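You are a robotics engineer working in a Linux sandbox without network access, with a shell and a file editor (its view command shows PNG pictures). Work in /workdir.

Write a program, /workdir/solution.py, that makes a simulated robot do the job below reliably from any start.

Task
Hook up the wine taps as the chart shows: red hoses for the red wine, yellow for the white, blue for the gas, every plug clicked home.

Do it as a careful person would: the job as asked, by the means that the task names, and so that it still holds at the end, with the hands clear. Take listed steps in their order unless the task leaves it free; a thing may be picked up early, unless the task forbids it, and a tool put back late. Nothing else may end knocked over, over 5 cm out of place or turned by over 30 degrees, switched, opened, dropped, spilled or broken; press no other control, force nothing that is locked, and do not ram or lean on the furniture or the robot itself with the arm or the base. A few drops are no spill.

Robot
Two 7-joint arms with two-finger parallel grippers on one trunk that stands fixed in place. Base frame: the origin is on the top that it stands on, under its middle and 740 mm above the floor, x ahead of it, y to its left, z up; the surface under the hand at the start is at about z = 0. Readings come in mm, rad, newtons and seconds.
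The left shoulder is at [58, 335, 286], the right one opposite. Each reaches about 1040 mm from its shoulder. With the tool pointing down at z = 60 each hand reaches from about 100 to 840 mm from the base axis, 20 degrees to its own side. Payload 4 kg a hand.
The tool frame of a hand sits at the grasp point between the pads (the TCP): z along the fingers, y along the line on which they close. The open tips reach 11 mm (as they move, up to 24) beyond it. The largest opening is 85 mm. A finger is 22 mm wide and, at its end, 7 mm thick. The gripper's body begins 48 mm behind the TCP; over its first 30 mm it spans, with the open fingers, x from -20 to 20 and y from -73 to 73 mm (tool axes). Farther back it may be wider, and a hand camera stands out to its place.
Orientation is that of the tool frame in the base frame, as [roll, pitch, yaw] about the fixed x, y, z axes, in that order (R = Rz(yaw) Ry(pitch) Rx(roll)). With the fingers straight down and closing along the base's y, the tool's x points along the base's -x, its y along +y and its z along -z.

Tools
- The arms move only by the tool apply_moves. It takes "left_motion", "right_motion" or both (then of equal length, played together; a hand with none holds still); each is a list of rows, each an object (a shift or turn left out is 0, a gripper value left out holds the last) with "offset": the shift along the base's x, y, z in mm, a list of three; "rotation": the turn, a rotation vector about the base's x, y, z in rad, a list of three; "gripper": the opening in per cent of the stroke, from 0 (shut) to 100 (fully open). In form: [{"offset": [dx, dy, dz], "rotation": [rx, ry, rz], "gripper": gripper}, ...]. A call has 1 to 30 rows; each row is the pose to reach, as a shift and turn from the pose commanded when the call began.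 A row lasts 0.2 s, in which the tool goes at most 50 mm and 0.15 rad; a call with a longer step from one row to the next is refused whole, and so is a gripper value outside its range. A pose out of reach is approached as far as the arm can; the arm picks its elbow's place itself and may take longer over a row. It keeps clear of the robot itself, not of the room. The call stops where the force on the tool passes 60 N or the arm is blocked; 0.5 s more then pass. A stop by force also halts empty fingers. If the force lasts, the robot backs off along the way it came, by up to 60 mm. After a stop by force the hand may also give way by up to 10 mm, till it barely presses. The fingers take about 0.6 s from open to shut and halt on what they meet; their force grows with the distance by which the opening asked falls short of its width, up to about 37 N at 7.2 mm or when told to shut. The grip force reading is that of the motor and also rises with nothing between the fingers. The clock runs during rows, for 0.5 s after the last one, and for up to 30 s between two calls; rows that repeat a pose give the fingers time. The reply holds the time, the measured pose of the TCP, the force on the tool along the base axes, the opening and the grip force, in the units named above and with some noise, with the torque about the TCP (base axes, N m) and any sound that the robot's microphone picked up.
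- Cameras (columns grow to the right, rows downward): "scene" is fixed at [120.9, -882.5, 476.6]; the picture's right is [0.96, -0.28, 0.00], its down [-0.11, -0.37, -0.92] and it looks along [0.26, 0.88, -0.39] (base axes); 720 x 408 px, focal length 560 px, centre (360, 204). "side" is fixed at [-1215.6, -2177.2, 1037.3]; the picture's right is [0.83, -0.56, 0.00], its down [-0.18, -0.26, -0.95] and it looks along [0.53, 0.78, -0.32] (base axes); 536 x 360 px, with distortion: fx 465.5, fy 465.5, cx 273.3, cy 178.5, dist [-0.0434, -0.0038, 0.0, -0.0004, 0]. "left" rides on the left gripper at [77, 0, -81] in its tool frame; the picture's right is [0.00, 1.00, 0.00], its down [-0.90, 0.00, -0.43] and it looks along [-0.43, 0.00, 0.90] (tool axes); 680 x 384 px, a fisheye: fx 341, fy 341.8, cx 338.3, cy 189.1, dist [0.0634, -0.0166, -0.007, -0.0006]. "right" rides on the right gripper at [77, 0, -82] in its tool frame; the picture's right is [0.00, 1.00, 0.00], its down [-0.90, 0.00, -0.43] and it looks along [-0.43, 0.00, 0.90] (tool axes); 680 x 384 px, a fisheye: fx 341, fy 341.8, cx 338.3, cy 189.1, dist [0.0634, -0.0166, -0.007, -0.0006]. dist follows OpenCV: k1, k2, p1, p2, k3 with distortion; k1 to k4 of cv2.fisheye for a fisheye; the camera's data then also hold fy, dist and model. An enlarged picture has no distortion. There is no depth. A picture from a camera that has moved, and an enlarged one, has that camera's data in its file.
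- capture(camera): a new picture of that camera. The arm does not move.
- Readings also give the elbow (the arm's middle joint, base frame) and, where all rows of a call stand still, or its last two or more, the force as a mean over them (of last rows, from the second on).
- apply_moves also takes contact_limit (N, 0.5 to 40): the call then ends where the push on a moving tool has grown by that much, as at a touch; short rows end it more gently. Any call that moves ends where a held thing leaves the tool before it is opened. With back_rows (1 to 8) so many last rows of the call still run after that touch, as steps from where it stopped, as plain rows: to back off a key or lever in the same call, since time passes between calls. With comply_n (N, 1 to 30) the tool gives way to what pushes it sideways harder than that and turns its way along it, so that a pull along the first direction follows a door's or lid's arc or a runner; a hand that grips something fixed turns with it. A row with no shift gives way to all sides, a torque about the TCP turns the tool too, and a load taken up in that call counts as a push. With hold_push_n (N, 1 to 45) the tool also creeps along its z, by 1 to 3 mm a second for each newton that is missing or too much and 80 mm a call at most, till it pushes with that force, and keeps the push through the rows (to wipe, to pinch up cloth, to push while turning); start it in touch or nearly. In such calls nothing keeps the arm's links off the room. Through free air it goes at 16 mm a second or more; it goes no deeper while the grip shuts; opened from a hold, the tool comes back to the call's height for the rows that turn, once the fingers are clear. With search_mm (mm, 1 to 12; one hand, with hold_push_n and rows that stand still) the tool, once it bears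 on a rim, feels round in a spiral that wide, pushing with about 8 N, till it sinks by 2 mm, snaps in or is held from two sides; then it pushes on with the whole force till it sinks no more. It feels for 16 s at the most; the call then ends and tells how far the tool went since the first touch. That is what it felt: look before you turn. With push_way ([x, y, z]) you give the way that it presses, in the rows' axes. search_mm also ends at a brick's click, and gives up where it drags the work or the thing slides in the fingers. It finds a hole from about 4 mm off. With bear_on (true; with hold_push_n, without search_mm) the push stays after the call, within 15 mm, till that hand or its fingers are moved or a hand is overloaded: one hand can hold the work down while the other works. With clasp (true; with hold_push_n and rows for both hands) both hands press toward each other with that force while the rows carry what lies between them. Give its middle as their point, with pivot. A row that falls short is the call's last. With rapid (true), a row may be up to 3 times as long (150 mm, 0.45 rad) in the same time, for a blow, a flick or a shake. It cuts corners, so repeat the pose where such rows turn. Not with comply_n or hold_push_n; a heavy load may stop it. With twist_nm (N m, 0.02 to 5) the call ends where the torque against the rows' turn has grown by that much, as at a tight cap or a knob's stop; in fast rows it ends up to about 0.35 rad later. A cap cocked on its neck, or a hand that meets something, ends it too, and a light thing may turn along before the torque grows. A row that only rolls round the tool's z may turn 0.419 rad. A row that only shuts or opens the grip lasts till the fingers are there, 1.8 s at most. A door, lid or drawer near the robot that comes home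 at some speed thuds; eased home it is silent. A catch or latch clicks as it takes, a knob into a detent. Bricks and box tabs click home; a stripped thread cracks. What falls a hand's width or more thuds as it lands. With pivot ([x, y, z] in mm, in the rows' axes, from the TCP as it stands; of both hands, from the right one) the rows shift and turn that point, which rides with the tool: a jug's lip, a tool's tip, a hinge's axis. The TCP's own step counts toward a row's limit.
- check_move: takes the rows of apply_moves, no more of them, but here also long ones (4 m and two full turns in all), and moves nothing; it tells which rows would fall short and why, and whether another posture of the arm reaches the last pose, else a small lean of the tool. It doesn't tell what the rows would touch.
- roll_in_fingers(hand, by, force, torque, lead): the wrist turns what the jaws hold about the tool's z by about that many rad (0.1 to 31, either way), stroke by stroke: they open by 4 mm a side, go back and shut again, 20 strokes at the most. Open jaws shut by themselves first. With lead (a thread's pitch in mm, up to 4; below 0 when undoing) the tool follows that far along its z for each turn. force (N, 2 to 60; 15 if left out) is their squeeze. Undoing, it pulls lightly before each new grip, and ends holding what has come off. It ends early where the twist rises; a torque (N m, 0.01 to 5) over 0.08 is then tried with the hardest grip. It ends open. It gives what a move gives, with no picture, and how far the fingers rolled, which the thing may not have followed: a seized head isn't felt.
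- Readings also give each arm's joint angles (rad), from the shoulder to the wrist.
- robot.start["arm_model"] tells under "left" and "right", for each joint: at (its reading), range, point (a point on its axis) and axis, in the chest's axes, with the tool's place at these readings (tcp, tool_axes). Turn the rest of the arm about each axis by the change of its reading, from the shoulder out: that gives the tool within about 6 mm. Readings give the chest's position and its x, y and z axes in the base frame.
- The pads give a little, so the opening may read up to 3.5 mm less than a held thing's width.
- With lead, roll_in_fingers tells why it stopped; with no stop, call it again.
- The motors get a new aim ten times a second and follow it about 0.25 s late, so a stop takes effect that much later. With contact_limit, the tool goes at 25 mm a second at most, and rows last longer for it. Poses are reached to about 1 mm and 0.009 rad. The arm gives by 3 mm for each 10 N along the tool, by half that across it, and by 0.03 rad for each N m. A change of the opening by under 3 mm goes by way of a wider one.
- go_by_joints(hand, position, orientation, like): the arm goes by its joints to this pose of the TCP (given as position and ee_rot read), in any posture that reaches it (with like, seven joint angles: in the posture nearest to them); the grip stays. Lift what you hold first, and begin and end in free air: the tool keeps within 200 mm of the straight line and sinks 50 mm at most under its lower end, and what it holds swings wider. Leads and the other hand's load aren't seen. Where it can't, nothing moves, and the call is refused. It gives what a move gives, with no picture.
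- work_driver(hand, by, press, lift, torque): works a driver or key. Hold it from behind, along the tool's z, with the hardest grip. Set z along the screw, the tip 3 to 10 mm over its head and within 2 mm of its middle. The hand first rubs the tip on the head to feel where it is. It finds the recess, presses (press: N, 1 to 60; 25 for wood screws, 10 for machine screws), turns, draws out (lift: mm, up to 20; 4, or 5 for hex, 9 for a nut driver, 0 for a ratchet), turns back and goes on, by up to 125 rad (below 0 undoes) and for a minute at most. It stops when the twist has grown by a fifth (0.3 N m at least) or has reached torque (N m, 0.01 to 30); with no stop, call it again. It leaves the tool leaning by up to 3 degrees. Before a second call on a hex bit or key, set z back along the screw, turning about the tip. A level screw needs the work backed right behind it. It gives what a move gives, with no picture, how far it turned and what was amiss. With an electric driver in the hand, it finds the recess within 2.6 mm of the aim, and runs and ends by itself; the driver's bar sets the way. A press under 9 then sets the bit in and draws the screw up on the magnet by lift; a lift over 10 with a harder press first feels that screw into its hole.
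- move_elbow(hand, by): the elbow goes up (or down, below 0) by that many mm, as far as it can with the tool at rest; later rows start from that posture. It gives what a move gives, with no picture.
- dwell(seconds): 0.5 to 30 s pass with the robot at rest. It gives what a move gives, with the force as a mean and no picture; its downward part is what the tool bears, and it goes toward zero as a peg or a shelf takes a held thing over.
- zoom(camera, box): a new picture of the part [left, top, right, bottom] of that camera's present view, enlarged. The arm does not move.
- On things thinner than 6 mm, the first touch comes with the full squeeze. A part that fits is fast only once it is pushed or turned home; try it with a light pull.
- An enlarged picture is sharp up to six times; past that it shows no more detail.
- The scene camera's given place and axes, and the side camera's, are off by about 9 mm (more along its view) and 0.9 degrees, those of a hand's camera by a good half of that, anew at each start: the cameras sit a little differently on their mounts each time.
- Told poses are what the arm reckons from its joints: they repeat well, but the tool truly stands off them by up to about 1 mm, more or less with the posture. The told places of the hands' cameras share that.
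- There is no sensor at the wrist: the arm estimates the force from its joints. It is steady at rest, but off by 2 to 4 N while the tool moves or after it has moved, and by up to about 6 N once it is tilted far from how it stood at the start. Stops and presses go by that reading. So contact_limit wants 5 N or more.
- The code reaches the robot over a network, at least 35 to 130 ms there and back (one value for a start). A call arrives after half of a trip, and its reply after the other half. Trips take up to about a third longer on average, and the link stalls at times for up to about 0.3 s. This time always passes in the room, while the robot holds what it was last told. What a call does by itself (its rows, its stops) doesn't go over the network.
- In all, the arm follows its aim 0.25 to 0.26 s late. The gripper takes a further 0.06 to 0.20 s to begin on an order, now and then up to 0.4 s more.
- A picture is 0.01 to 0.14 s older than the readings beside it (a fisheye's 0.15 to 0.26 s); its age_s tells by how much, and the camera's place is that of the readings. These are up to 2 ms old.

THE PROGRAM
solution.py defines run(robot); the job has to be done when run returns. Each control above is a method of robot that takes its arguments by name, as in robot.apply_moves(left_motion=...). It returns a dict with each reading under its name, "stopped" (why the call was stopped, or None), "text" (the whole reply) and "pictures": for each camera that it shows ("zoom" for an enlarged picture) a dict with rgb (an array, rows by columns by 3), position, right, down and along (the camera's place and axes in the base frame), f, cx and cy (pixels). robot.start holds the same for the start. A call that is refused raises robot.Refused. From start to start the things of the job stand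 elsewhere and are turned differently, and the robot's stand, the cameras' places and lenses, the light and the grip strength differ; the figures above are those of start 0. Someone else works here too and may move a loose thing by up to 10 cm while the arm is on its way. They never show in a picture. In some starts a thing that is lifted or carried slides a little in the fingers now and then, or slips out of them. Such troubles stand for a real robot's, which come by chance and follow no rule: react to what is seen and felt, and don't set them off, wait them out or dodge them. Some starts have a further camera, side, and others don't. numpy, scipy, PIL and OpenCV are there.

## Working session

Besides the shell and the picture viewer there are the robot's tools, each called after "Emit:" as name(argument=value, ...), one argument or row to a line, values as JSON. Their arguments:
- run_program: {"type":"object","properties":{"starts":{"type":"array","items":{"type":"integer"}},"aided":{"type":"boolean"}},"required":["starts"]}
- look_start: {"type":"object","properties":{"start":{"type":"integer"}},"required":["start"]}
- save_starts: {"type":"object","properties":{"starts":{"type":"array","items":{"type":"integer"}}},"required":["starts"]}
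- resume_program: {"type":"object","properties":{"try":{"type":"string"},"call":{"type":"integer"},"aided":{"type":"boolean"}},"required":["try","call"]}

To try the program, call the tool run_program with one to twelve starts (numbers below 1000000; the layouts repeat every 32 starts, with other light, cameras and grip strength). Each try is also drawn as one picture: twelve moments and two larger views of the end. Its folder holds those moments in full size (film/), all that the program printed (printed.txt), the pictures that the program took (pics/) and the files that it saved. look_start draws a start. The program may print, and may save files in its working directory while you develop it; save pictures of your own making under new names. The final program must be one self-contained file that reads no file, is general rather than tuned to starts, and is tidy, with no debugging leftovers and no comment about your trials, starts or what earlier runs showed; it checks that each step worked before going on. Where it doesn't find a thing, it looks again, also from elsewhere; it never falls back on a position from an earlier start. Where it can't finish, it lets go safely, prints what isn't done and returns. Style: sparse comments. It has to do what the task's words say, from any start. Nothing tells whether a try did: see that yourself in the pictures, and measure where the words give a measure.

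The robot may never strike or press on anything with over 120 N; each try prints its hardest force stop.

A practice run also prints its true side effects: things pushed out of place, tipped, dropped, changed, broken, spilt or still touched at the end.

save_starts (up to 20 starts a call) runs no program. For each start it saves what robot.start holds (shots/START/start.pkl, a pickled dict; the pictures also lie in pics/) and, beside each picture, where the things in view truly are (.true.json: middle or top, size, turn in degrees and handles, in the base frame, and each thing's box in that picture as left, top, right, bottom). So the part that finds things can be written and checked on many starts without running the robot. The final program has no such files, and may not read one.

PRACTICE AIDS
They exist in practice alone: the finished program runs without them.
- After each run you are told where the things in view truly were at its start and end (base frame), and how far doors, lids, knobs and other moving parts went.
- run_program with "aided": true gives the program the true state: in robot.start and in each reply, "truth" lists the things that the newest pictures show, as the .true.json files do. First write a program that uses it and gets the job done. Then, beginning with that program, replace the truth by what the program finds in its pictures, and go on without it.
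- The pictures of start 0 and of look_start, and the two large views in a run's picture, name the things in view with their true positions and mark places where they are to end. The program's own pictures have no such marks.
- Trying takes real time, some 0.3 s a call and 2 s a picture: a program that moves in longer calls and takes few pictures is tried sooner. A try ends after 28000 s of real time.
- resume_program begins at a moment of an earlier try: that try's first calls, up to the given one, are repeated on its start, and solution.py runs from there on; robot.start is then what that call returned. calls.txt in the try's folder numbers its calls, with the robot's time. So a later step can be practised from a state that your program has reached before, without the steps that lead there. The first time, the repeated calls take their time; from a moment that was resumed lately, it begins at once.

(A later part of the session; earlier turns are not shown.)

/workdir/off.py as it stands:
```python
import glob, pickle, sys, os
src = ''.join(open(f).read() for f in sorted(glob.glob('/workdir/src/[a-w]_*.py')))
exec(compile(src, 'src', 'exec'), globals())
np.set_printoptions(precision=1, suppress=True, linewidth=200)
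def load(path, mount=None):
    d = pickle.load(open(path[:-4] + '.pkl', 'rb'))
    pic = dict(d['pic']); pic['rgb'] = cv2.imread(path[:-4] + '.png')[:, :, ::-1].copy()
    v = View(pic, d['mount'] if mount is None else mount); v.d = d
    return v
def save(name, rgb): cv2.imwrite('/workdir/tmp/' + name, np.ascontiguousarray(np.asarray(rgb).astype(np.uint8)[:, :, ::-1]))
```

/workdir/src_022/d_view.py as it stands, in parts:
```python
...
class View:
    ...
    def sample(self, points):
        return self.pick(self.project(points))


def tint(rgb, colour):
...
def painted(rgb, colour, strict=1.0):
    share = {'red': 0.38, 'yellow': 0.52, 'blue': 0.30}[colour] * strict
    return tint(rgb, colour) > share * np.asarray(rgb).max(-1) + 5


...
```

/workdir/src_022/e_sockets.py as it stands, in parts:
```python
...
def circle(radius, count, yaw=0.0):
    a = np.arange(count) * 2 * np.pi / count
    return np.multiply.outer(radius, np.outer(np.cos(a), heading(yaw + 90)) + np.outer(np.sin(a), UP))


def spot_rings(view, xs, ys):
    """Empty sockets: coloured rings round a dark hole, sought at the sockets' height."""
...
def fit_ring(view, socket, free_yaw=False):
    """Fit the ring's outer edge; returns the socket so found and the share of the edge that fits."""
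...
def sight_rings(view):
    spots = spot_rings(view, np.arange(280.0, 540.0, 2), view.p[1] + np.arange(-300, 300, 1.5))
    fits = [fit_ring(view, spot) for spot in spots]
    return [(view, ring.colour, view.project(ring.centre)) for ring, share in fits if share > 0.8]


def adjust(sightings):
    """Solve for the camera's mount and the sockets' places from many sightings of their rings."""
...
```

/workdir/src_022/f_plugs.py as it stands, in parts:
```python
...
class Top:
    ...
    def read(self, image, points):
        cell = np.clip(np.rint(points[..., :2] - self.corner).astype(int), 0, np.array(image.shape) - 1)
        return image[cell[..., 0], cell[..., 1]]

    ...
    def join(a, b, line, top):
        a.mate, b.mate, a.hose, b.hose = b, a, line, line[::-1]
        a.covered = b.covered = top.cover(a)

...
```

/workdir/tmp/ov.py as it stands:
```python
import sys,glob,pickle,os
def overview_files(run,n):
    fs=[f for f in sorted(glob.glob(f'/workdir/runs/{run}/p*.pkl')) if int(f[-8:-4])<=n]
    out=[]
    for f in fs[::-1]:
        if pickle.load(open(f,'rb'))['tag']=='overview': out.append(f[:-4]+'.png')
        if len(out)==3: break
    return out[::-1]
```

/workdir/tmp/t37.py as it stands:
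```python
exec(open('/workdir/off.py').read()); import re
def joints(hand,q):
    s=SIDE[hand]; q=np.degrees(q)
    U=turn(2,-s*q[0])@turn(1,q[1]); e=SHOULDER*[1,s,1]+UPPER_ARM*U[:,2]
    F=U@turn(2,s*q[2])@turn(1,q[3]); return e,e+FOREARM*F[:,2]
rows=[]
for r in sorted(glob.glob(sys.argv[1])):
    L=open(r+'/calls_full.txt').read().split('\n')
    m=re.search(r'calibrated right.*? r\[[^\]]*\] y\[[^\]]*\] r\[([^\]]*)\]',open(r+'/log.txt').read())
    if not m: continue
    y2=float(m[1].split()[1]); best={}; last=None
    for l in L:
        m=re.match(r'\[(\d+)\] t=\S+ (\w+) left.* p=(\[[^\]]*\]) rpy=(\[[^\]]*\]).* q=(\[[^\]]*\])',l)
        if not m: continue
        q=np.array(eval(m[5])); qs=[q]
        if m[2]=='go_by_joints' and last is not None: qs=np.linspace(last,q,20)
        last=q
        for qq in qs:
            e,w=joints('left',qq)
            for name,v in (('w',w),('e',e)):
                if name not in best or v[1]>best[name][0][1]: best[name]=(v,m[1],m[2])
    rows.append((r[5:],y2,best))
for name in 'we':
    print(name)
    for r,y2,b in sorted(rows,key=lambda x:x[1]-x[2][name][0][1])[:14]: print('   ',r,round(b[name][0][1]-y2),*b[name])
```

```bash
cd /workdir; for d in runs/022_*; do echo "== $d"; grep -E "SHIFT|SETBACK|CAUGHT|HIDDEN|MOVED|heard: [^s]|False$|PRESS|REFUSED|stopped \(|leant" $d/log.txt | grep -vE "choice|inspect" | cut -c1-190; done; python3 tmp/t37.py 'runs/022*'
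```

```text
== runs/022_start130
== runs/022_start131
  [313] SHIFT red [359.4 -18.2   8.4] [321.3 -22.8   8.4] [-36.  12.   2.]
  [371] SHIFT red [312.9  41.5   8.4] [287.5  -0.4   8.4] [-21.2   7.2   2. ]
  [468] SHIFT yellow [385.5 146.    8.4] [357.  146.3   8.4] [-24.   11.9   2. ]
== runs/022_start133
  [348] SHIFT blue [ 300.5 -100.1    8.4] [ 205.4 -228.5    8.4] [8.3 0.9 2. ]
  [371] SHIFT blue [304.3 -94.9   8.4] [ 214.7 -264.1    8.4] [16.7  1.   2. ]
  [394] SHIFT blue [316.6 -88.1   8.4] [ 227.  -255.3    8.4] [  5.5 -11.6   2. ]
== runs/022_start136
  [278] SHIFT red [375.1 143.6   8.4] [233.7  64.9   8.4] [  2.7 -34.8   2. ]
  [304] SHIFT red [387.5 106.5   8.4] [222.3  76.2   8.4] [  5.6 102.8   2. ]
  [365] SHIFT yellow [378.5 125.4   8.4] [318.5 158.5   8.4] [-84.  24.   2.]
  [390] SHIFT yellow [346.  139.4   8.4] [290.  178.4   8.4] [-72.   0.   2.]
  [450] SHIFT red [397.9 118.7   8.4] [242.2  41.7   8.4] [-27.4  60.8   2. ]
== runs/022_start137
  [208] SHIFT blue [ 224.7 -299.3    8.4] None [22.1 15.2  2. ]
== runs/022_start139
  [124] SHIFT red [331.5  84.3   8.4] None [ 23.9 -12.5   2. ]
  [137] SETBACK the fingers came down on something
  [225] SHIFT yellow [341.2 -19.2   8.4] [205.9  97.1   8.4] [-15.2  18.8   2. ]
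  [249] SHIFT yellow [311.2 -14.1   8.4] [193.3 104.7   8.4] [-10.5  12.4   2. ]
  [351] SHIFT yellow [ 346.9 -106.2    8.4] [321.  -77.9   8.4] [-24.  24.   2.]
== runs/022_start140
  [43] SETBACK not all sockets were found
  [70] SETBACK the arm fell short
  [73] CAUGHT [ 0.4 -0.7  0. ]
  [283] SHIFT yellow [ 295.5 -129.5    8.4] [ 272.4 -172.1    8.4] [-20.8   5.7   2. ]
  [447] SHIFT yellow [366.4 -28.5   8.4] [269.6 -13.4   8.4] [-34.4 -16.8   2. ]
  [470] SHIFT yellow [330.  -66.9   8.4] [278.4 -39.4   8.4] [-36. -36.   2.]
  [529] SHIFT red [ 359.7 -148.9    8.4] [ 286.5 -148.4    8.4] [-96.   0.   2.]
== runs/022_start146
  [135] SHIFT red [331.2 106.6   8.4] [210.6 182.8   8.4] [-9.1  0.7  2. ]
== runs/022_start153
  [270] SHIFT red [391.2  50.1   8.4] [256.1  25.6   8.4] [-45.  -11.2   2. ]
  [399] SHIFT red [337.3 400.1   8.4] [154.3 426.8   8.4] [-8.9  8.6  2. ]
  [425] SHIFT red [326.5 501.2   8.4] None [ 24.  -35.9   2. ]
  [456] SHIFT red [348.1 465.7   8.4] [319.7 467.9   8.4] [-60.  -11.7   2. ]
== runs/022_start154
  [364] SHIFT red [340.5 363.6   8.4] [175.8 446.1   8.4] [-6.8 11.3  2. ]
  [391] SHIFT red [363.9 460.3   8.4] None [-12.  -48.2   2. ]
  [457] SHIFT red [332.1 350.2   8.4] [295.4 314.2   8.4] [ 17.  -12.2   2. ]
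== runs/022_start155
  [188] SHIFT blue [ 366.8 -300.8    8.4] [ 301.7 -281.9    8.4] [-14.7 -11.5   2. ]
  [280] SHIFT red [389.8 -68.1   8.4] [258.3 -73.1   8.4] [-39.7 -10.9   2. ]
== runs/022_start157
  [205] SHIFT red [308.5  41.7   8.4] [280.8  -4.    8.4] [-20.    6.7   2. ]
  [419] SHIFT blue [ 301.7 -243.4    8.4] [ 258.1 -245.3    8.4] [-24. -24.   2.]
w
    022_start154 408 [209.8 563.2 319.3] 377 apply_moves
    022_start153 397 [148.  602.4 297.1] 410 apply_moves
    022_start139 328 [161.3 332.5 868.7] 569 go_by_joints
    022_start140 326 [160.6 332.5 868.4] 4 go_by_joints
    022_start146 325 [161.1 331.5 869. ] 4 go_by_joints
    022_start155 228 [160.5 332.3 868.4] 3 go_by_joints
    022_start157 228 [161.3 332.  868.7] 266 go_by_joints
    022_start131 228 [161.8 333.3 870.1] 431 go_by_joints
    022_start137 228 [161.1 331.9 869. ] 3 go_by_joints
    022_start130 226 [160.5 330.4 868.4] 3 go_by_joints
    022_start133 225 [161.3 331.3 868.7] 90 go_by_joints
    022_start136 189 [229.5 393.5 782.6] 3 go_by_joints
e
    022_start130 412 [ 87.9 516.2 662. ] 1 apply_moves
    022_start146 408 [  2.8 413.5 694.1] 200 go_by_joints
    022_start139 400 [  8.5 404.7 696.6] 277 go_by_joints
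    022_start153 388 [116.1 593.6 608.9] 408 apply_moves
    022_start154 387 [175.5 542.  630.4] 375 apply_moves
    022_start140 378 [ -2.2 384.9 698.2] 473 go_by_joints
    022_start136 342 [ 33.7 546.6 645.5] 1 apply_moves
    022_start131 310 [ -0.7 415.1 693.3] 338 go_by_joints
    022_start157 291 [  2.3 394.7 697.5] 525 go_by_joints
    022_start137 285 [-46.  389.4 688.6] 86 apply_moves
    022_start133 284 [ -2.1 390.4 697.5] 242 go_by_joints
    022_start155 269 [ -4.  373.5 699.3] 73 apply_moves
```

View /workdir/runs/022_start139/film.png

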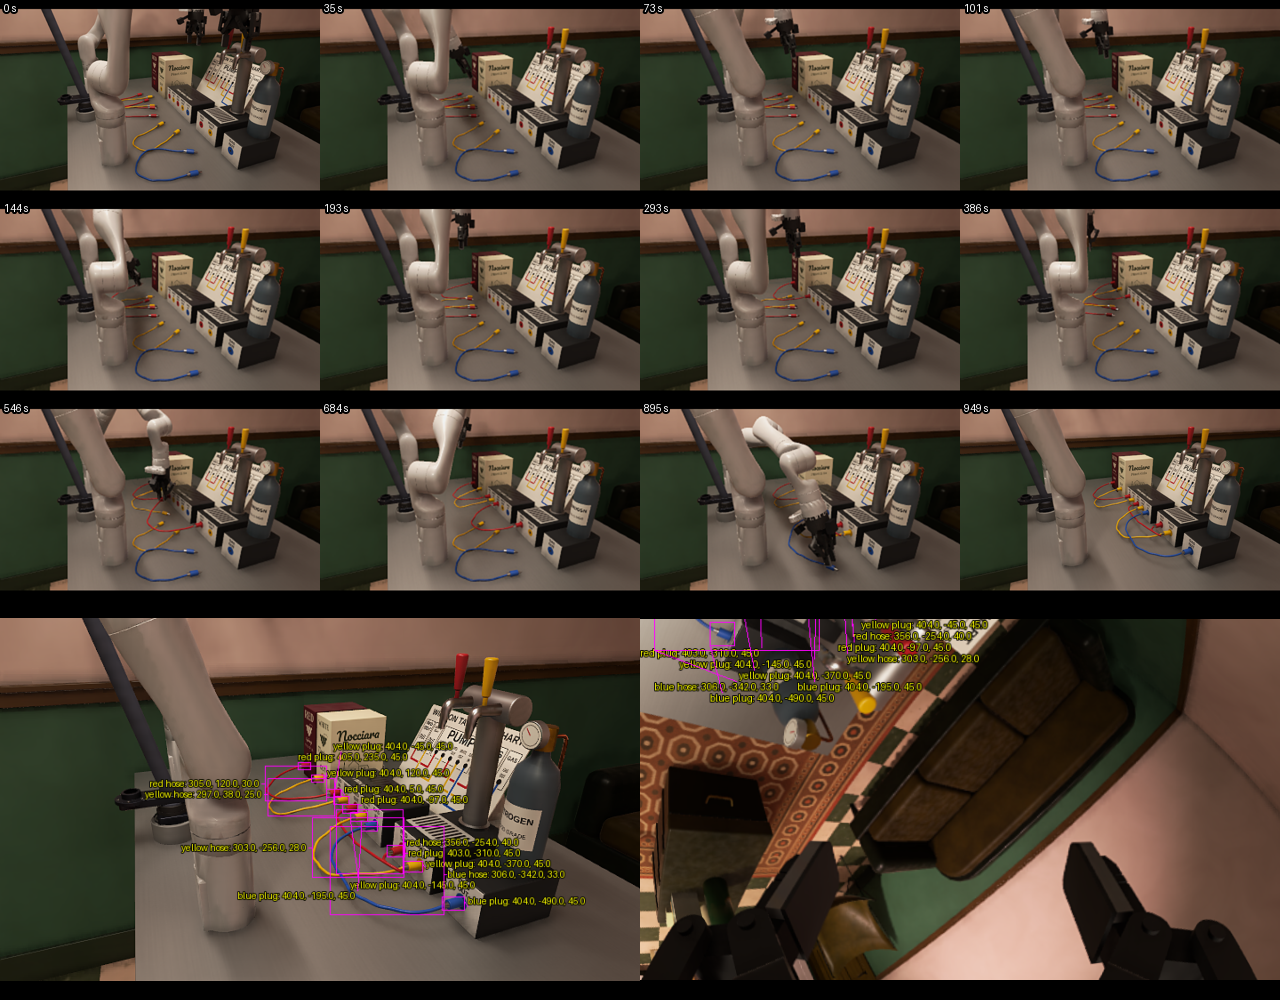

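```bash
cd /workdir; head -60 runs/022_start140/log.txt | cut -c1-220; sed -n 60,80p runs/022_start140/calls_full.txt | cut -c1-420
```

```text
  [43] calibrated right [ 5.8  1.1 -4.2 -0.7 -0.7 -1. ] 0.19 r[416.  236.4] y[410.9 102.8] r[415.7   6.8] y[415.5 -43.1] r[415.6 -93.1] y[ 415.3 -142.7] b[ 415.3 -192.7] r[ 415.3 -305.4] y[ 415.3 -369.5]
Setback: not all sockets were found
  [43] SETBACK not all sockets were found
Setback: the arm fell short
  [70] SETBACK the arm fell short
  [71] t=105.5 apply_moves stopped in row 1 (right hand): the force on the tool changed by as much as was asked; the commanded pose now lies on the row's lin
  [73] CAUGHT [ 0.4 -0.7  0. ]
  [108] calibrated right [ 5.9  0.3 -3.8 -0.9 -0.8 -1.1] 0.22 r[415.8 235.5] y[414.3  90.7] r[415.8   6.4] y[415.6 -43.5] r[415.7 -93.5] y[ 415.5 -143.1] b[ 415.7 -193.1] r[ 415.7 -306.2] y[ 415.7 -370.2] b[ 416.6 -488.3
  [136] calibrated left [-5.3  1.3  2.6 -0.1  0.2 -0.2] 0.11 r[414.9 234.2] y[413.8  89.2] r[415.4   4.5] y[415.4 -45.5] r[415.7 -95.6] y[ 415.7 -145.5] b[ 415.8 -195.5] r[ 416.1 -308.5]
  [140] inspect 4 False None
  [141] inspect 5 False None
  [142] inspect 6 False None
  [143] inspect 7 False None
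  [144] inspect 8 False None
  [145] inspect 9 False None
  [148] inspect 1 False None
  [150] ring 1 [-0.3 -0.9  0. ] 4.9 1.0
  [151] inspect 2 False None
  [152] inspect 3 False None
  [155] inspect 0 False None
  [157] ring 0 [-0.4 -0.5  0. ] 0.1 1.0
  [166] red [372. -46.   8.]-4 [326. 256.   8.]-2 [323. 156.   8.]-2 [ 362. -147.    8.]-1 0-3:5,375* 1-2:4,375*
  [166] yellow [325.  14.   8.]6 [ 258. -187.    8.]-25 [314. 113.   8.]6 [ 295. -116.    8.]-32 0-2:4,375* 1-3:6,375*
  [166] blue [ 332. -332.    8.]8 [ 360. -500.    8.]5 0-1:7,410*
  [166] choice r [372. -46.   8.] 4 509 0 [0. 0. 0.] 3 False
  [166] choice r [326. 256.   8.] 0 43 0 [0. 0. 0.] 0 False
  [166] choice r [323. 156.   8.] 2 62 0 [0. 0. 0.] 0 False
  [166] choice r [ 362. -147.    8.] 7 514 0 [0. 0. 0.] 3 False
  [166] choice y [325.  14.   8.] 3 68 0 [0. 0. 0.] 0 False
  [166] choice y [ 258. -187.    8.] 8 22 0 [0. 0. 0.] 0 False
  [166] choice y [314. 113.   8.] 1 52 0 [0. 0. 0.] 0 False
  [166] choice y [ 295. -116.    8.] 5 16 0 [0. 0. 0.] 0 False
  [166] choice b [ 332. -332.    8.] 6 8 0 [0. 0. 0.] 0 False
  [166] choice b [ 360. -500.    8.] 9 3 0 [0. 0. 0.] 0 False
  [166] CONNECT blue [ 359.7 -499.6    8.4] 9 [0. 0. 0.]
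  [170] way right 5 0 0 1.29
  [177] fit [ 359.7 -499.6    8.4] 5 -> (array([ 358.7, -500.2,    8.5]), np.float64(9.7), np.float64(-0.4)) 0.59
  [182] down 0.3
  [185] held
  [194] aimed
  [195] t=283.8 apply_moves the right tool went since the first touch: [14.3, -4.3, 2.0] | heard: snap | stopped in row 5 (right hand): it sank and bears again, or is held from two sides; the commanded pose is now the me
  [195] pushed [ 0.2 -3.2 -0.1] True
  [208] red [372. -46.   8.]-5 [323. 156.   8.]-2 [326. 255.   8.]-1 [ 362. -147.    8.]-2 0-3:7,370* 1-2:4,375*
  [208] yellow [326.  14.   8.]7 [ 259. -188.    8.]-25 [314. 113.   8.]6 [ 293. -115.    8.]-32 0-2:9,375* 1-3:10,370*
  [208] blue [ 403. -491.   45.]0 [ 334. -324.    8.]10 0-1:10,430*
  [208] choice r [372. -46.   8.] 4 489 0 [0. 0. 0.] 3 False
  [208] choice r [323. 156.   8.] 2 103 0 [0. 0. 0.] 0 False
  [208] choice r [326. 255.   8.] 0 84 0 [0. 0. 0.] 0 False
  [208] choice r [ 362. -147.    8.] 7 494 0 [0. 0. 0.] 3 False
  [208] choice y [326.  14.   8.] 3 69 0 [0. 0. 0.] 0 False
  [208] choice y [ 259. -188.    8.] 8 12 0 [0. 0. 0.] 0 False
  [208] choice y [314. 113.   8.] 1 54 0 [0. 0. 0.] 0 False
  [208] choice y [ 293. -115.    8.] 5 7 0 [0. 0. 0.] 0 False
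  [208] choice b [ 334. -324.    8.] 6 -292 0 [0. 0. 0.] 0 False
  [208] CONNECT blue [ 334.5 -323.8    8.4] 6 [0. 0. 0.]
  [212] way left 15 0 0 0.32
  [219] fit [ 334.5 -323.8    8.4] 10 -> (array([ 334. , -326.3,    8.4]), np.float64(9.6), np.float64(-0.1)) 0.97
  [223] down 0.2
  [226] held
  [234] aimed
[60] t=94.1 go_by_joints right  p=[369.4, 20.5, 279.6] rpy=[-3.138, 0.175, -3.136] F=[-0.3, -0.4, -0.7] w=85.2 g=0.0 q=[0.934, 0.33, -0.007, 1.562, 0.159, 1.152, 2.147] 
[61] t=95.3 apply_moves right  p=[374.8, 20.4, 175.5] rpy=[3.138, 0.436, -3.141] F=[0.5, -0.5, -0.6] w=85.2 g=0.1 q=[1.239, 0.407, 0.208, 1.927, 0.496, 0.651, 1.712] 
[62] t=96.3 dwell None  
[63] t=96.3 capture right  
[64] t=97.9 apply_moves right  p=[378.9, 10.1, 140.3] rpy=[3.138, 0.351, -2.7] F=[0.4, 0.7, -1.4] w=85.2 g=0.0 q=[0.88, 0.41, -0.049, 2.035, 0.449, 0.419, 2.276] 
[65] t=99.0 dwell None  
[66] t=99.0 capture right  
[67] t=101.4 apply_moves right  p=[378.6, 50.1, 140.0] rpy=[-3.138, 0.349, 2.707] F=[-2.2, -1.1, -1.0] w=84.8 g=0.0 q=[1.248, 0.607, 0.25, 1.669, 0.271, 0.869, 1.489] 
[68] t=102.5 dwell None  
[69] t=102.5 capture right  
[70] t=104.4 apply_moves right  p=[401.7, 22.9, 141.4] rpy=[3.137, 0.028, -3.121] F=[-16.2, -0.4, 2.9] w=85.2 g=0.1 q=[0.77, 0.583, -0.061, 1.625, 0.065, 0.913, 2.304] 
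[71] t=105.5 apply_moves right contact_limit=8 p=[401.2, 20.6, 141.8] rpy=[-3.132, 0.023, -3.124] F=[0.4, -0.7, 1.1] w=85.2 g=0.1 q=[0.77, 0.586, -0.063, 1.616, 0.07, 0.932, 2.297] stopped in row 1 (right hand): the force on the tool changed by as much as was asked; the commanded pose now lies on the row's line, as far along as the tool got
[72] t=106.5 dwell None  
[73] t=106.5 capture right  
[74] t=109.6 apply_moves right contact_limit=12 p=[401.7, 22.9, 140.5] rpy=[3.133, 0.028, -3.124] F=[0.1, 0.8, -0.2] w=85.2 g=0.0 q=[0.756, 0.585, -0.08, 1.627, 0.073, 0.908, 2.293] 
[75] t=110.7 apply_moves right  p=[401.9, 22.9, 141.8] rpy=[3.134, 0.03, -3.124] F=[0.9, 0.4, -0.5] w=40.4 g=0.0 q=[0.757, 0.583, -0.079, 1.627, 0.075, 0.909, 2.292] 
[76] t=120.0 apply_moves right contact_limit=8 p=[259.5, 23.0, 300.1] rpy=[3.133, 0.028, -3.123] F=[0.2, -0.6, -0.8] w=40.4 g=0.1 q=[0.946, 0.237, -0.155, 1.613, 0.059, 1.274, 2.047] 
[77] t=121.3 apply_moves right  p=[260.1, 22.8, 300.0] rpy=[3.133, 0.028, -3.123] F=[-0.4, -1.4, -2.0] w=84.8 g=0.0 q=[0.944, 0.237, -0.155, 1.613, 0.059, 1.274, 2.049] 
[78] t=123.0 apply_moves right  p=[254.7, -200.3, 300.1] rpy=[3.135, 0.171, -3.141] F=[0.2, 0.3, -1.1] w=84.8 g=0.0 q=[0.796, -0.269, 0.051, 2.119, 0.134, 1.164, 2.351] 
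[79] t=124.1 dwell None  
[80] t=124.1 capture right  
```

```bash
cd /workdir; grep -E "CONNECT|SHIFT|SETBACK|pushed|way" runs/022_start139/log.txt | cut -c1-160; cat tmp/t28.py; cat tmp/t25.py; ls runs/022_start139/film
```

```text
  [85] CONNECT red [298.  164.3   8.4] 0 [0. 0. 0.]
  [90] way right 25 0 0 0.3
  [112] pushed [ 1.4 -0.3  0.6] True
  [124] SHIFT red [331.5  84.3   8.4] None [ 23.9 -12.5   2. ]
  [126] way right 0 0 0 0.0
  [137] SETBACK the fingers came down on something
  [148] CONNECT red [331.2  83.4   8.4] 2 [0. 0. 0.]
  [150] way right 15 0 0 0.09
  [174] pushed [ 1.  -0.  -0.4] True
  [186] CONNECT yellow [342.8 115.7   8.4] 1 [0. 0. 0.]
  [188] way right 25 0 0 0.05
  [213] pushed [ 1.  -0.4 -0.1] True
  [225] SHIFT yellow [341.2 -19.2   8.4] [205.9  97.1   8.4] [-15.2  18.8   2. ]
  [227] way right 0 0 0 0.0
  [249] SHIFT yellow [311.2 -14.1   8.4] [193.3 104.7   8.4] [-10.5  12.4   2. ]
  [251] way right 0 0 0 0.0
  [275] CONNECT red [255.7 -81.1   8.4] 7 [0. 0. 0.]
  [278] way left 10 0 0 0.73
  [303] pushed [ 4.6  0.  -0.2] True
  [315] CONNECT red [353.2 -81.1   8.4] 4 [0. 0. 0.]
  [317] way left 15 0 0 0.05
  [339] pushed [2.3 0.4 0.3] True
  [351] SHIFT yellow [ 346.9 -106.2    8.4] [321.  -77.9   8.4] [-24.  24.   2.]
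  [354] way right 0 0 0 0.42
  [378] CONNECT yellow [329.6 -80.2   8.4] 3 [0. 0. 0.]
  [379] way right 15 0 0 0.26
  [399] pushed [ 1.2 -0.2  0.7] True
  [411] CONNECT yellow [ 322.6 -273.4    8.4] 8 [-11.9  20.9   0. ]
  [415] way left 15 -15 0 0.68
  [441] pushed [3.3 0.  0. ] True
  [453] CONNECT yellow [ 293.5 -190.8    8.4] 5 [0. 0. 0.]
  [455] way left 15 0 0 0.08
  [477] pushed [2.2 0.3 0.2] True
  [489] CONNECT blue [ 316.2 -407.5    8.4] 6 [0. 0. 0.]
  [491] way left 20 0 0 0.1
  [511] pushed [3.5 0.1 0.4] True
  [523] CONNECT blue [ 278.7 -479.4    8.4] 9 [0. 0. 0.]
  [525] way left 25 -30 -20 1.79
  [549] pushed [ 5.6 -0.6  0.1] True
import sys
a=sys.argv[1:]; sys.argv=sys.argv[:1]
exec(open('/workdir/off.py').read()); exec(open('/workdir/tmp/ov.py').read())
ims=[]
for arg in a:
    run,n=arg.split(':')
    vs=[load(f) for f in overview_files(run,int(n))]
    x,y=np.meshgrid(np.arange(440,110,-1.),np.arange(480,-480,-1.),indexing='ij'); P=np.dstack([x,y,np.full_like(y,8.5)])
    k=abs(y[...,None]-np.array([v.p[1] for v in vs])).argmin(-1); im=np.ascontiguousarray(np.choose(k[...,None],[v.sample(P) for v in vs]))
    cv2.putText(im,arg,(5,320),0,.6,(255,255,255),2); ims.append(im)
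if len(ims)%2: ims.append(ims[0]*0)
save('m.png',np.vstack([np.hstack(ims[i:i+2]) for i in range(0,len(ims),2)]))
exec(open('/workdir/off.py').read()); exec(open('/workdir/tmp/ov.py').read()); import re
ims=[]
for a in sys.argv[1:]:
    run,*sel=a.split(':')
    for l in open(f'runs/{run}/log.txt'):
        m=re.match(r'\s*\[(\d+)\] (SHIFT|CONNECT) (\w+) \[([^\]]*)\] (.*)',l)
        if not m: continue
        n=int(m[1])
        if (sel and not int(sel[0])<=n<=int(sel[1])) or (not sel and m[2]!='SHIFT'): continue
        c=np.array(m[4].split(),float); y0=round(c[1])
        vs=[load(f) for f in overview_files(run,n)]; ys=np.array([v.p[1] for v in vs])
        x,y=np.meshgrid(np.arange(440,140,-1.),np.arange(y0+160,y0-160,-1.),indexing='ij'); P=np.dstack([x,y,np.full_like(y,8.5)])
        v=vs[abs(ys-y0).argmin()]; im=np.ascontiguousarray(v.sample(P)); px=lambda p:(int(y0+160-p[1]),int(440-p[0]))
        cv2.putText(im,f'{run[9:]}:{n} {m[2][0]}',(5,292),0,.6,(255,255,255),2); cv2.circle(im,px(c),16,(0,255,0),1)
        if m[2]=='SHIFT':
            g=re.findall(r'\[([^\]]*)\]',m[5]); d=np.array(g[-1].split(),float); s=np.array(g[0].split(),float) if len(g)>1 else c
            cv2.arrowedLine(im,px(s),px(s+d),(0,255,255),1)
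        ims.append(im)
while len(ims)%6: ims.append(ims[0]*0)
save('m.png',np.vstack([np.hstack(ims[i:i+6]) for i in range(0,len(ims),6)]))
00_0s.png
01_35s.png
02_73s.png
03_101s.png
04_144s.png
05_193s.png
06_293s.png
07_386s.png
08_546s.png
09_684s.png
10_895s.png
11_949s.png
```

```bash
cd /workdir; cat off.py; sed -n 1,59p runs/022_start140/calls_full.txt | grep -v dwell | cut -c1-150
```

```text
import glob, pickle, sys, os
src = ''.join(open(f).read() for f in sorted(glob.glob('/workdir/src/[a-w]_*.py')))
exec(compile(src, 'src', 'exec'), globals())
np.set_printoptions(precision=1, suppress=True, linewidth=200)
def load(path, mount=None):
    d = pickle.load(open(path[:-4] + '.pkl', 'rb'))
    pic = dict(d['pic']); pic['rgb'] = cv2.imread(path[:-4] + '.png')[:, :, ::-1].copy()
    v = View(pic, d['mount'] if mount is None else mount); v.d = d
    return v
def save(name, rgb): cv2.imwrite('/workdir/tmp/' + name, np.ascontiguousarray(np.asarray(rgb).astype(np.uint8)[:, :, ::-1]))
[1] t=2.3 apply_moves left  p=[290.6, 72.7, 430.5] rpy=[3.142, 0.0, -3.141] F=[-0.1, -0.5, -0.6] w=85.2 g=0.0 q=[0.511, 0.094, -0.368, 1.372, 0.035, 1
[2] t=3.9 apply_moves right  p=[290.1, -332.0, 430.4] rpy=[3.135, 0.004, 3.138] F=[-0.1, 1.1, -0.2] w=85.2 g=0.2 q=[1.635, -0.564, 0.805, 1.656, 0.412
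[3] t=6.2 go_by_joints left  p=[335.5, 201.0, 539.3] rpy=[-3.044, 0.379, -2.888] F=[-1.2, 0.1, 1.3] w=85.2 g=0.0 q=[0.668, -0.201, -0.005, 1.353, 0.23
[4] t=8.6 go_by_joints left  p=[379.7, 329.1, 649.9] rpy=[-2.485, 0.466, -2.109] F=[-1.3, -2.0, -0.6] w=85.2 g=0.0 q=[0.044, -0.365, 0.023, 1.288, 0.0
[5] t=13.4 go_by_joints right  p=[380.3, -330.5, 650.2] rpy=[2.491, 0.471, 2.112] F=[0.5, -1.0, -0.5] w=85.2 g=0.1 q=[0.04, -0.361, 0.023, 1.285, 0.01
[6] t=15.9 apply_moves right  p=[254.8, -199.7, 299.5] rpy=[-3.138, 0.175, -3.138] F=[1.2, -0.6, -0.8] w=85.2 g=0.0 q=[0.346, -0.271, -0.279, 2.108, 0
[8] t=17.0 capture right  
[9] t=19.5 apply_moves right  p=[255.1, -0.5, 299.7] rpy=[3.141, 0.173, -3.142] F=[-0.1, -0.5, -0.7] w=85.2 g=0.0 q=[0.607, 0.195, -0.663, 1.726, 0.30
[11] t=20.5 capture right  
[12] t=23.0 apply_moves right  p=[255.3, 199.6, 300.7] rpy=[-3.14, 0.171, -3.14] F=[0.2, 0.1, -0.7] w=85.2 g=0.0 q=[1.023, 0.665, -0.606, 1.051, 0.531
[14] t=24.0 capture right  
[15] t=27.8 go_by_joints right  p=[255.2, 23.4, 300.2] rpy=[-3.093, 0.138, -2.806] F=[-1.7, 0.3, -1.3] w=85.2 g=0.1 q=[1.114, 0.202, -0.066, 1.665, 0.
[16] t=29.8 go_by_joints right  p=[254.8, -153.5, 300.0] rpy=[-3.095, 0.107, -2.716] F=[-0.2, 0.7, -0.6] w=85.2 g=0.0 q=[0.885, -0.15, 0.044, 2.026, 0
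[17] t=32.2 go_by_joints right  p=[254.8, -330.1, 299.7] rpy=[3.142, 0.085, -3.141] F=[0.9, 0.8, 0.2] w=85.2 g=0.0 q=[0.19, -0.339, 0.126, 2.149, 0.05
[19] t=33.3 capture right  
[20] t=36.1 go_by_joints right  p=[254.9, -159.6, 287.1] rpy=[-3.064, 0.155, -2.704] F=[0.7, -1.3, -0.2] w=85.2 g=0.1 q=[0.866, -0.173, -0.007, 2.096,
[21] t=38.4 go_by_joints right  p=[254.7, 10.4, 272.9] rpy=[-3.045, 0.246, -2.77] F=[1.5, -1.7, -1.3] w=85.2 g=0.1 q=[1.196, 0.175, -0.058, 1.819, 0.2
[22] t=40.5 go_by_joints right  p=[254.6, 180.3, 259.3] rpy=[-3.14, 0.351, -3.138] F=[-0.5, -1.2, -0.5] w=85.2 g=0.1 q=[1.415, 0.545, 0.033, 1.333, 0.
[24] t=41.5 capture right  
[25] t=44.4 apply_moves right  p=[255.6, -99.1, 260.2] rpy=[-3.142, 0.349, -3.14] F=[1.5, -0.1, -0.9] w=85.2 g=0.0 q=[1.225, -0.063, 0.028, 2.149, 0.4
[27] t=45.5 capture right  
[28] t=47.8 apply_moves right  p=[307.7, 19.2, 279.9] rpy=[-3.141, 0.173, -3.141] F=[0.9, -0.4, -0.4] w=85.2 g=0.0 q=[1.18, 0.25, 0.154, 1.676, 0.122,
[29] t=49.7 apply_moves right  p=[313.9, 19.5, 175.1] rpy=[-3.138, 0.435, 3.14] F=[-0.4, 0.1, -0.2] w=85.2 g=0.1 q=[1.473, 0.37, 0.319, 2.002, 0.471, 
[31] t=50.8 capture right  
[32] t=52.6 apply_moves right  p=[318.5, 10.1, 140.6] rpy=[3.14, 0.349, -2.704] F=[0.3, 0.1, -1.1] w=85.2 g=0.1 q=[1.136, 0.351, 0.094, 2.136, 0.435, 
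[34] t=53.6 capture right  
[35] t=56.1 apply_moves right  p=[318.3, 49.9, 139.4] rpy=[3.14, 0.349, 2.702] F=[-0.7, -1.7, -0.3] w=85.2 g=0.0 q=[1.435, 0.569, 0.344, 1.765, 0.222,
[37] t=57.1 capture right  
[38] t=59.0 apply_moves right  p=[348.4, 19.6, 140.4] rpy=[3.136, 0.002, -3.138] F=[-1.3, 0.1, -0.5] w=85.2 g=0.0 q=[0.899, 0.52, 0.031, 1.744, -0.024
[40] t=60.1 capture right  
[41] t=62.3 apply_moves right  p=[304.0, 39.9, 125.2] rpy=[3.14, 0.693, 3.14] F=[0.7, -1.6, -1.7] w=85.2 g=0.0 q=[1.939, 0.649, 0.702, 2.107, 0.681, 0
[43] t=63.4 capture right  
[44] t=71.7 apply_moves right contact_limit=8 p=[259.8, 39.6, 300.7] rpy=[-3.138, 0.697, -3.138] F=[0.6, -0.1, -0.3] w=85.2 g=0.1 q=[2.077, 0.257, 0.6
[45] t=73.3 apply_moves right  p=[254.6, -200.0, 299.7] rpy=[3.138, 0.175, -3.14] F=[-0.7, -0.9, -0.2] w=85.2 g=0.1 q=[1.988, -0.496, 0.74, 2.138, 0.5
[47] t=74.3 capture right  
[48] t=77.6 go_by_joints right  p=[255.7, -0.1, 300.0] rpy=[-3.14, 0.178, 3.138] F=[-0.7, -0.3, -0.9] w=85.2 g=0.1 q=[1.141, 0.145, -0.026, 1.742, 0.1
[50] t=78.6 capture right  
[51] t=80.3 apply_moves right  p=[255.2, 200.0, 300.1] rpy=[-3.134, 0.178, 3.14] F=[1.4, -0.5, -0.6] w=85.2 g=0.0 q=[1.269, 0.602, -0.084, 1.059, 0.22
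[53] t=81.3 capture right  
[54] t=83.9 go_by_joints right  p=[255.4, 23.4, 300.9] rpy=[-3.098, 0.138, -2.81] F=[0.9, 0.6, -0.2] w=85.2 g=0.0 q=[1.094, 0.201, -0.084, 1.667, 0.15
[55] t=86.0 go_by_joints right  p=[255.2, -153.9, 300.0] rpy=[-3.093, 0.109, -2.714] F=[1.0, -0.1, -0.9] w=85.2 g=0.2 q=[0.866, -0.152, 0.028, 2.028, 
[56] t=88.3 go_by_joints right  p=[254.9, -330.6, 299.8] rpy=[3.138, 0.093, 3.14] F=[0.3, 0.0, -0.9] w=85.2 g=0.0 q=[0.19, -0.344, 0.131, 2.152, 0.049
[58] t=89.4 capture right  
[59] t=91.9 go_by_joints right  p=[312.6, -154.7, 290.2] rpy=[-3.109, 0.126, -2.909] F=[1.4, -1.7, -1.4] w=85.2 g=0.0 q=[0.679, -0.044, -0.009, 1.969,
```

```bash
cd /workdir; cat > tmp/t40.py <<'EOF'
exec(open('/workdir/off.py').read())
R='/workdir/runs/022_start140/'
for ns in ([8,11,14,19,24,27],[47,50,53,58]):
    sightings=[]
    for n in ns:
        v=load(R+f'p{n:04d}.png')
        spots = spot_rings(v, np.arange(280.0, 540.0, 2), v.p[1] + np.arange(-300, 300, 1.5))
        print(n, v.p, v.d['mount'], [(s.colour[0], s.centre[:2].round().tolist(), round(fit_ring(v,s)[1],2)) for s in spots])
        sightings+=sight_rings(v)
        m,S,e=adjust(sightings)
        print('   ->', m, round(e,2), ' '.join(f'{k.colour[0]}{k.centre[:2]}' for k in S))
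ims=[load(R+f'p{n:04d}.png').rgb for n in (8,19,47,58)]
save('m.png',np.vstack([np.hstack(ims[:2]),np.hstack(ims[2:])]))
EOF
python3 tmp/t40.py
```

```text
8 [ 164.4 -201.6  366.3] [0. 0. 0. 0. 0. 0.] [('r', [406.0, -304.0], np.float64(1.0)), ('r', [410.0, -95.0], np.float64(1.0)), ('r', [412.0, 4.0], np.float64(0.96)), ('y', [404.0, -365.0], np.float64(1.0)), ('y', [408.0, -146.0], np.float64(1.0)), ('y', [412.0, -46.0], np.float64(1.0)), ('b', [408.0, -194.0], np.float64(1.0))]
   -> [ 0.  0. -0. -0.  0. -0.] 0.0 r[412.2   4.3] y[411.  -45.7] r[409.5 -95.9] y[ 408.6 -145.1] b[ 407.4 -194.2] r[ 404.8 -303.4] y[ 403.5 -365.1]
11 [164.3  -2.1 365.9] [0. 0. 0. 0. 0. 0.] [('r', [404.0, -92.0], np.float64(1.0)), ('r', [408.0, 4.0], np.float64(0.96)), ('r', [412.0, 233.0], np.float64(0.76)), ('y', [404.0, -140.0], np.float64(1.0)), ('y', [404.0, 98.0], np.float64(0.96)), ('y', [406.0, -44.0], np.float64(0.99))]
   -> [-0.1  3.  -4.3 -0.1 -0.8 -1.1] 0.05 y[407.   94.7] r[412.1  -1. ] y[411.8 -50.7] r[ 411.8 -100.6] y[ 411.8 -150.1] b[ 411.9 -199.9] r[ 411.8 -311.8] y[ 412.  -375.8]
14 [164.7 198.3 366.9] [0. 0. 0. 0. 0. 0.] [('r', [404.0, 11.0], np.float64(0.97)), ('r', [408.0, 234.0], np.float64(0.88)), ('y', [400.0, 104.0], np.float64(0.9)), ('y', [402.0, -36.0], np.float64(0.99))]
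   -> [-0.1  2.6 -5.6 -0.  -1.  -1. ] 0.06 r[411.6 227.7] y[406.4  93.8] r[411.3  -2.2] y[411.1 -52.1] r[ 410.8 -102. ] y[ 410.8 -151.6] b[ 410.9 -201.3] r[ 410.7 -313.4] y[ 410.9 -377.7]
19 [ 169.9 -331.5  373.4] [0. 0. 0. 0. 0. 0.] [('r', [408.0, -308.0], np.float64(0.99)), ('r', [412.0, -96.0], np.float64(1.0)), ('y', [406.0, -370.0], np.float64(1.0)), ('y', [412.0, -147.0], np.float64(1.0)), ('y', [414.0, -45.0], np.float64(1.0))]
   -> [-0.2  5.2 -2.8 -0.3 -0.9 -1. ] 0.11 r[417.1 228.5] y[411.8  94.6] r[416.8  -1.4] y[416.6 -51.4] r[ 416.4 -101.3] y[ 416.4 -151.1] b[ 416.4 -200.6] r[ 416.5 -313.2] y[ 416.5 -377.4]
24 [153.9 178.3 309.2] [0. 0. 0. 0. 0. 0.] [('r', [402.0, -83.0], np.float64(0.99)), ('r', [404.0, 12.0], np.float64(1.0)), ('r', [410.0, 234.0], np.float64(0.9)), ('y', [402.0, 103.0], np.float64(1.0)), ('y', [404.0, -36.0], np.float64(1.0))]
   -> [ 1.   1.6 -2.9 -0.8 -1.  -1. ] 0.16 r[417.  229.1] y[411.9  95.6] r[416.7  -0.5] y[416.6 -50.6] r[ 416.5 -100.5] y[ 416.3 -150.3] b[ 416.4 -199.8] r[ 416.4 -312.4] y[ 416.4 -376.7]
27 [ 154.5 -100.6  309.5] [0. 0. 0. 0. 0. 0.] [('r', [402.0, -299.0], np.float64(0.99)), ('r', [406.0, -95.0], np.float64(0.99)), ('r', [410.0, 3.0], np.float64(1.0)), ('y', [400.0, -359.0], np.float64(1.0)), ('y', [406.0, -144.0], np.float64(1.0)), ('y', [408.0, -47.0], np.float64(1.0)), ('y', [408.0, 100.0], np.float64(1.0)), ('b', [404.0, -192.0], np.float64(1.0))]
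   -> [ 0.8  3.7 -1.5 -0.7 -0.9 -1. ] 0.15 r[419.4 229.3] y[414.3  95.7] r[419.   -0.4] y[418.8 -50.4] r[ 418.7 -100.2] y[ 418.4 -150.1] b[ 418.4 -200. ] r[ 418.3 -312.4] y[ 418.2 -376.5]
47 [ 163.  -195.7  369.7] [ 5.8  1.1 -4.2 -0.7 -0.7 -1. ] [('r', [412.0, -305.0], np.float64(0.99)), ('r', [412.0, -94.0], np.float64(1.0)), ('r', [412.0, 5.0], np.float64(0.93)), ('y', [408.0, 103.0], np.float64(0.97)), ('y', [412.0, -370.0], np.float64(1.0)), ('y', [412.0, -143.0], np.float64(1.0)), ('y', [412.0, -44.0], np.float64(1.0)), ('b', [412.0, -193.0], np.float64(0.99))]
   -> [ 0.  0. -0.  0. -0.  0.] 0.0 y[405.5  98.7] r[408.1   1.9] y[406.8 -48. ] r[405.9 -97.1] y[ 404.7 -146.3] b[ 403.4 -195.2] r[ 401.  -303.8] y[ 399.7 -364.8]
50 [163.    4.4 370.1] [ 5.8  1.1 -4.2 -0.7 -0.7 -1. ] [('r', [416.0, -93.0], np.float64(0.97)), ('r', [416.0, 7.0], np.float64(0.99)), ('r', [416.0, 238.0], np.float64(0.88)), ('y', [410.0, 103.0], np.float64(0.97)), ('y', [416.0, -143.0], np.float64(1.0)), ('y', [416.0, -44.0], np.float64(1.0))]
   -> [-0.1  4.9 -6.8 -0.1 -0.9 -0.2] 0.03 r[419.4 231.6] y[411.6  96.3] r[414.5  -1.3] y[413.6 -51.3] r[ 412.7 -101.4] y[ 411.8 -151.4] b[ 410.7 -201.6] r[ 408.8 -313.8] y[ 407.8 -377.3]
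53 [162.3 204.7 370. ] [ 5.8  1.1 -4.2 -0.7 -0.7 -1. ] [('r', [416.0, -94.0], np.float64(0.99)), ('r', [416.0, 7.0], np.float64(0.99)), ('r', [416.0, 236.0], np.float64(0.89)), ('y', [410.0, 104.0], np.float64(1.0)), ('y', [416.0, -43.0], np.float64(1.0))]
   -> [-4.1  3.5 -7.  -0.1 -0.8 -0.6] 0.25 r[414.2 226.7] y[407.8  92.3] r[411.9  -4.6] y[411.1 -54.4] r[ 410.8 -104.5] y[ 410.5 -154.4] b[ 409.  -204.7] r[ 407.9 -316.8] y[ 407.4 -380.2]
58 [ 168.9 -326.   377.1] [ 5.8  1.1 -4.2 -0.7 -0.7 -1. ] [('r', [416.0, -305.0], np.float64(1.0)), ('r', [416.0, -92.0], np.float64(0.98)), ('y', [416.0, -369.0], np.float64(1.0)), ('y', [416.0, -141.0], np.float64(1.0)), ('y', [416.0, -41.0], np.float64(0.99)), ('b', [416.0, -488.0], np.float64(1.0)), ('b', [416.0, -192.0], np.float64(0.97))]
   -> [-5.8 39.6 34.2 -3.  -0.7 -0.6] 0.28 r[483.7 225.8] y[476.9  91.3] r[481.4  -5.6] y[480.9 -55.5] r[ 480.5 -105.6] y[ 480.1 -155.6] b[ 479.  -205.8] r[ 478.  -317.8] y[ 477.4 -381.2] b[ 476.9 -497.5]
```

View /workdir/tmp/m.png

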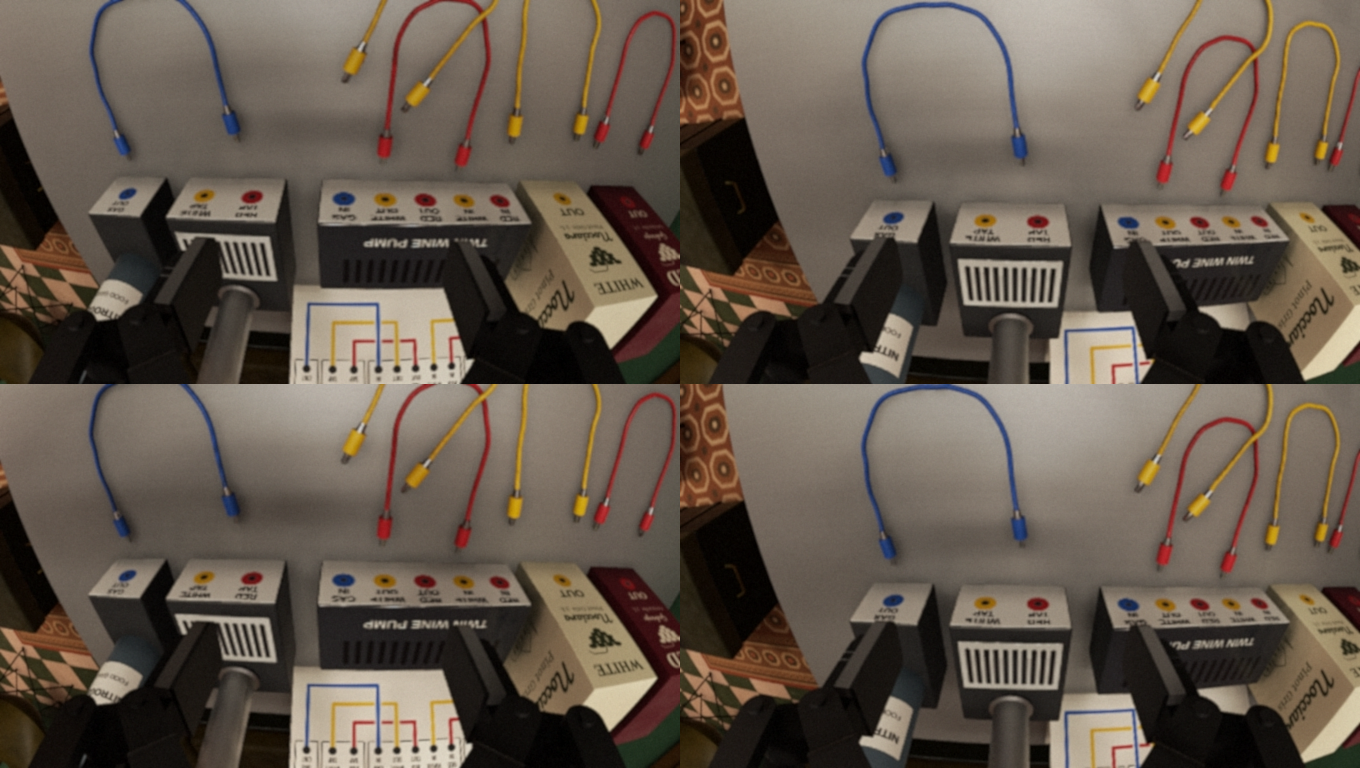

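```bash
cd /workdir; cat > tmp/t41.py <<'EOF'
exec(open('/workdir/off.py').read())
R='/workdir/runs/022_start140/'
m=np.array([5.9,0.3,-3.8,-0.9,-0.8,-1.1])
for n in (8,19,47,58):
    v=load(R+f'p{n:04d}.png',m)
    for name,c in (('b9',(416.3,-488.3,45)),('b6',(415.7,-193,45)),('y8',(415.7,-370,45)),('r7',(415.7,-306,45))):
        g=np.array(c,float)[None,None]
        hole=v.sample(g)[0,0]; inner=np.array([v.sample(g+d)[0,0] for d in circle(9.3,10)]); outer=np.array([v.sample(g+d)[0,0] for d in circle(18,10)])
        col={'b':'blue','y':'yellow','r':'red'}[name[0]]
        ring=tint(inner,col)
        step=min(np.sort(ring-tint(outer,col))[2], np.sort(ring)[2]-tint(hole,col))
        print(n,name,hole,inner.mean(0),outer.mean(0),'dark',round(hole.max()/inner.max(-1).mean(),2),'painted',painted(inner,col).sum(),'score',round(step/(abs(ring.mean())+15),2))
EOF
python3 tmp/t41.py; ls runs | sed 's/_.*//' | sort | uniq -c; grep -l "not all sockets" runs/*/log.txt
```

```text
8 b9 [25 34 58] [37.4 50.2 83.3] [138.6 128.4 117.1] dark 0.7 painted 10 score 0.13
8 b6 [24 28 42] [26.9 45.2 85.1] [135.4 124.2 110.9] dark 0.49 painted 10 score 0.46
8 y8 [37 21  0] [138.5  97.   22.7] [137.4 124.1 107.8] dark 0.27 painted 10 score 0.55
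8 r7 [36 13 12] [101.5  21.9  21.2] [140.8 126.6 112.3] dark 0.35 painted 10 score 0.48
19 b9 [26 33 51] [31.4 47.2 84.6] [139.4 128.  115.6] dark 0.6 painted 10 score 0.28
19 b6 [26 30 49] [33.5 50.  86.6] [142.1 129.4 115.9] dark 0.57 painted 10 score 0.28
19 y8 [40 23  1] [150.  104.5  23.2] [148.2 133.9 117.7] dark 0.27 painted 10 score 0.58
19 r7 [39 16 13] [110.9  26.7  26.4] [147.9 133.  118.4] dark 0.35 painted 10 score 0.59
47 b9 [27 41 75] [63.  70.7 94.1] [126.3 117.4 110.1] dark 0.8 painted 6 score -0.85
47 b6 [26 42 79] [56.3 66.3 92.7] [127.  117.9 109.3] dark 0.85 painted 6 score -0.88
47 y8 [114  77  18] [133.5  98.2  37.7] [134.4 117.5  95.9] dark 0.85 painted 7 score -0.08
47 r7 [84 20 20] [111.2  51.4  48. ] [133.5 113.4 100.6] dark 0.76 painted 7 score -0.5
58 b9 [23 28 45] [29.1 44.6 80.3] [133.4 122.5 110.3] dark 0.56 painted 10 score 0.32
58 b6 [28 32 48] [28.7 44.8 81.6] [134.1 122.2 109.2] dark 0.59 painted 10 score 0.46
58 y8 [41 25  1] [143.3  99.7  22.5] [139.7 126.7 111.1] dark 0.29 painted 10 score 0.56
58 r7 [40 17 16] [103.9  23.4  22.7] [143.6 130.2 115.3] dark 0.38 painted 10 score 0.54
      1 002
      1 004
      2 005
      1 006
      1 007
      7 008
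      9 009
      3 010
      8 011
      8 012
      1 013
      1 014
     10 015
      1 016
     12 017
     12 018
     12 019
      1 020
      1 021
     12 022
runs/022_start140/log.txt
```

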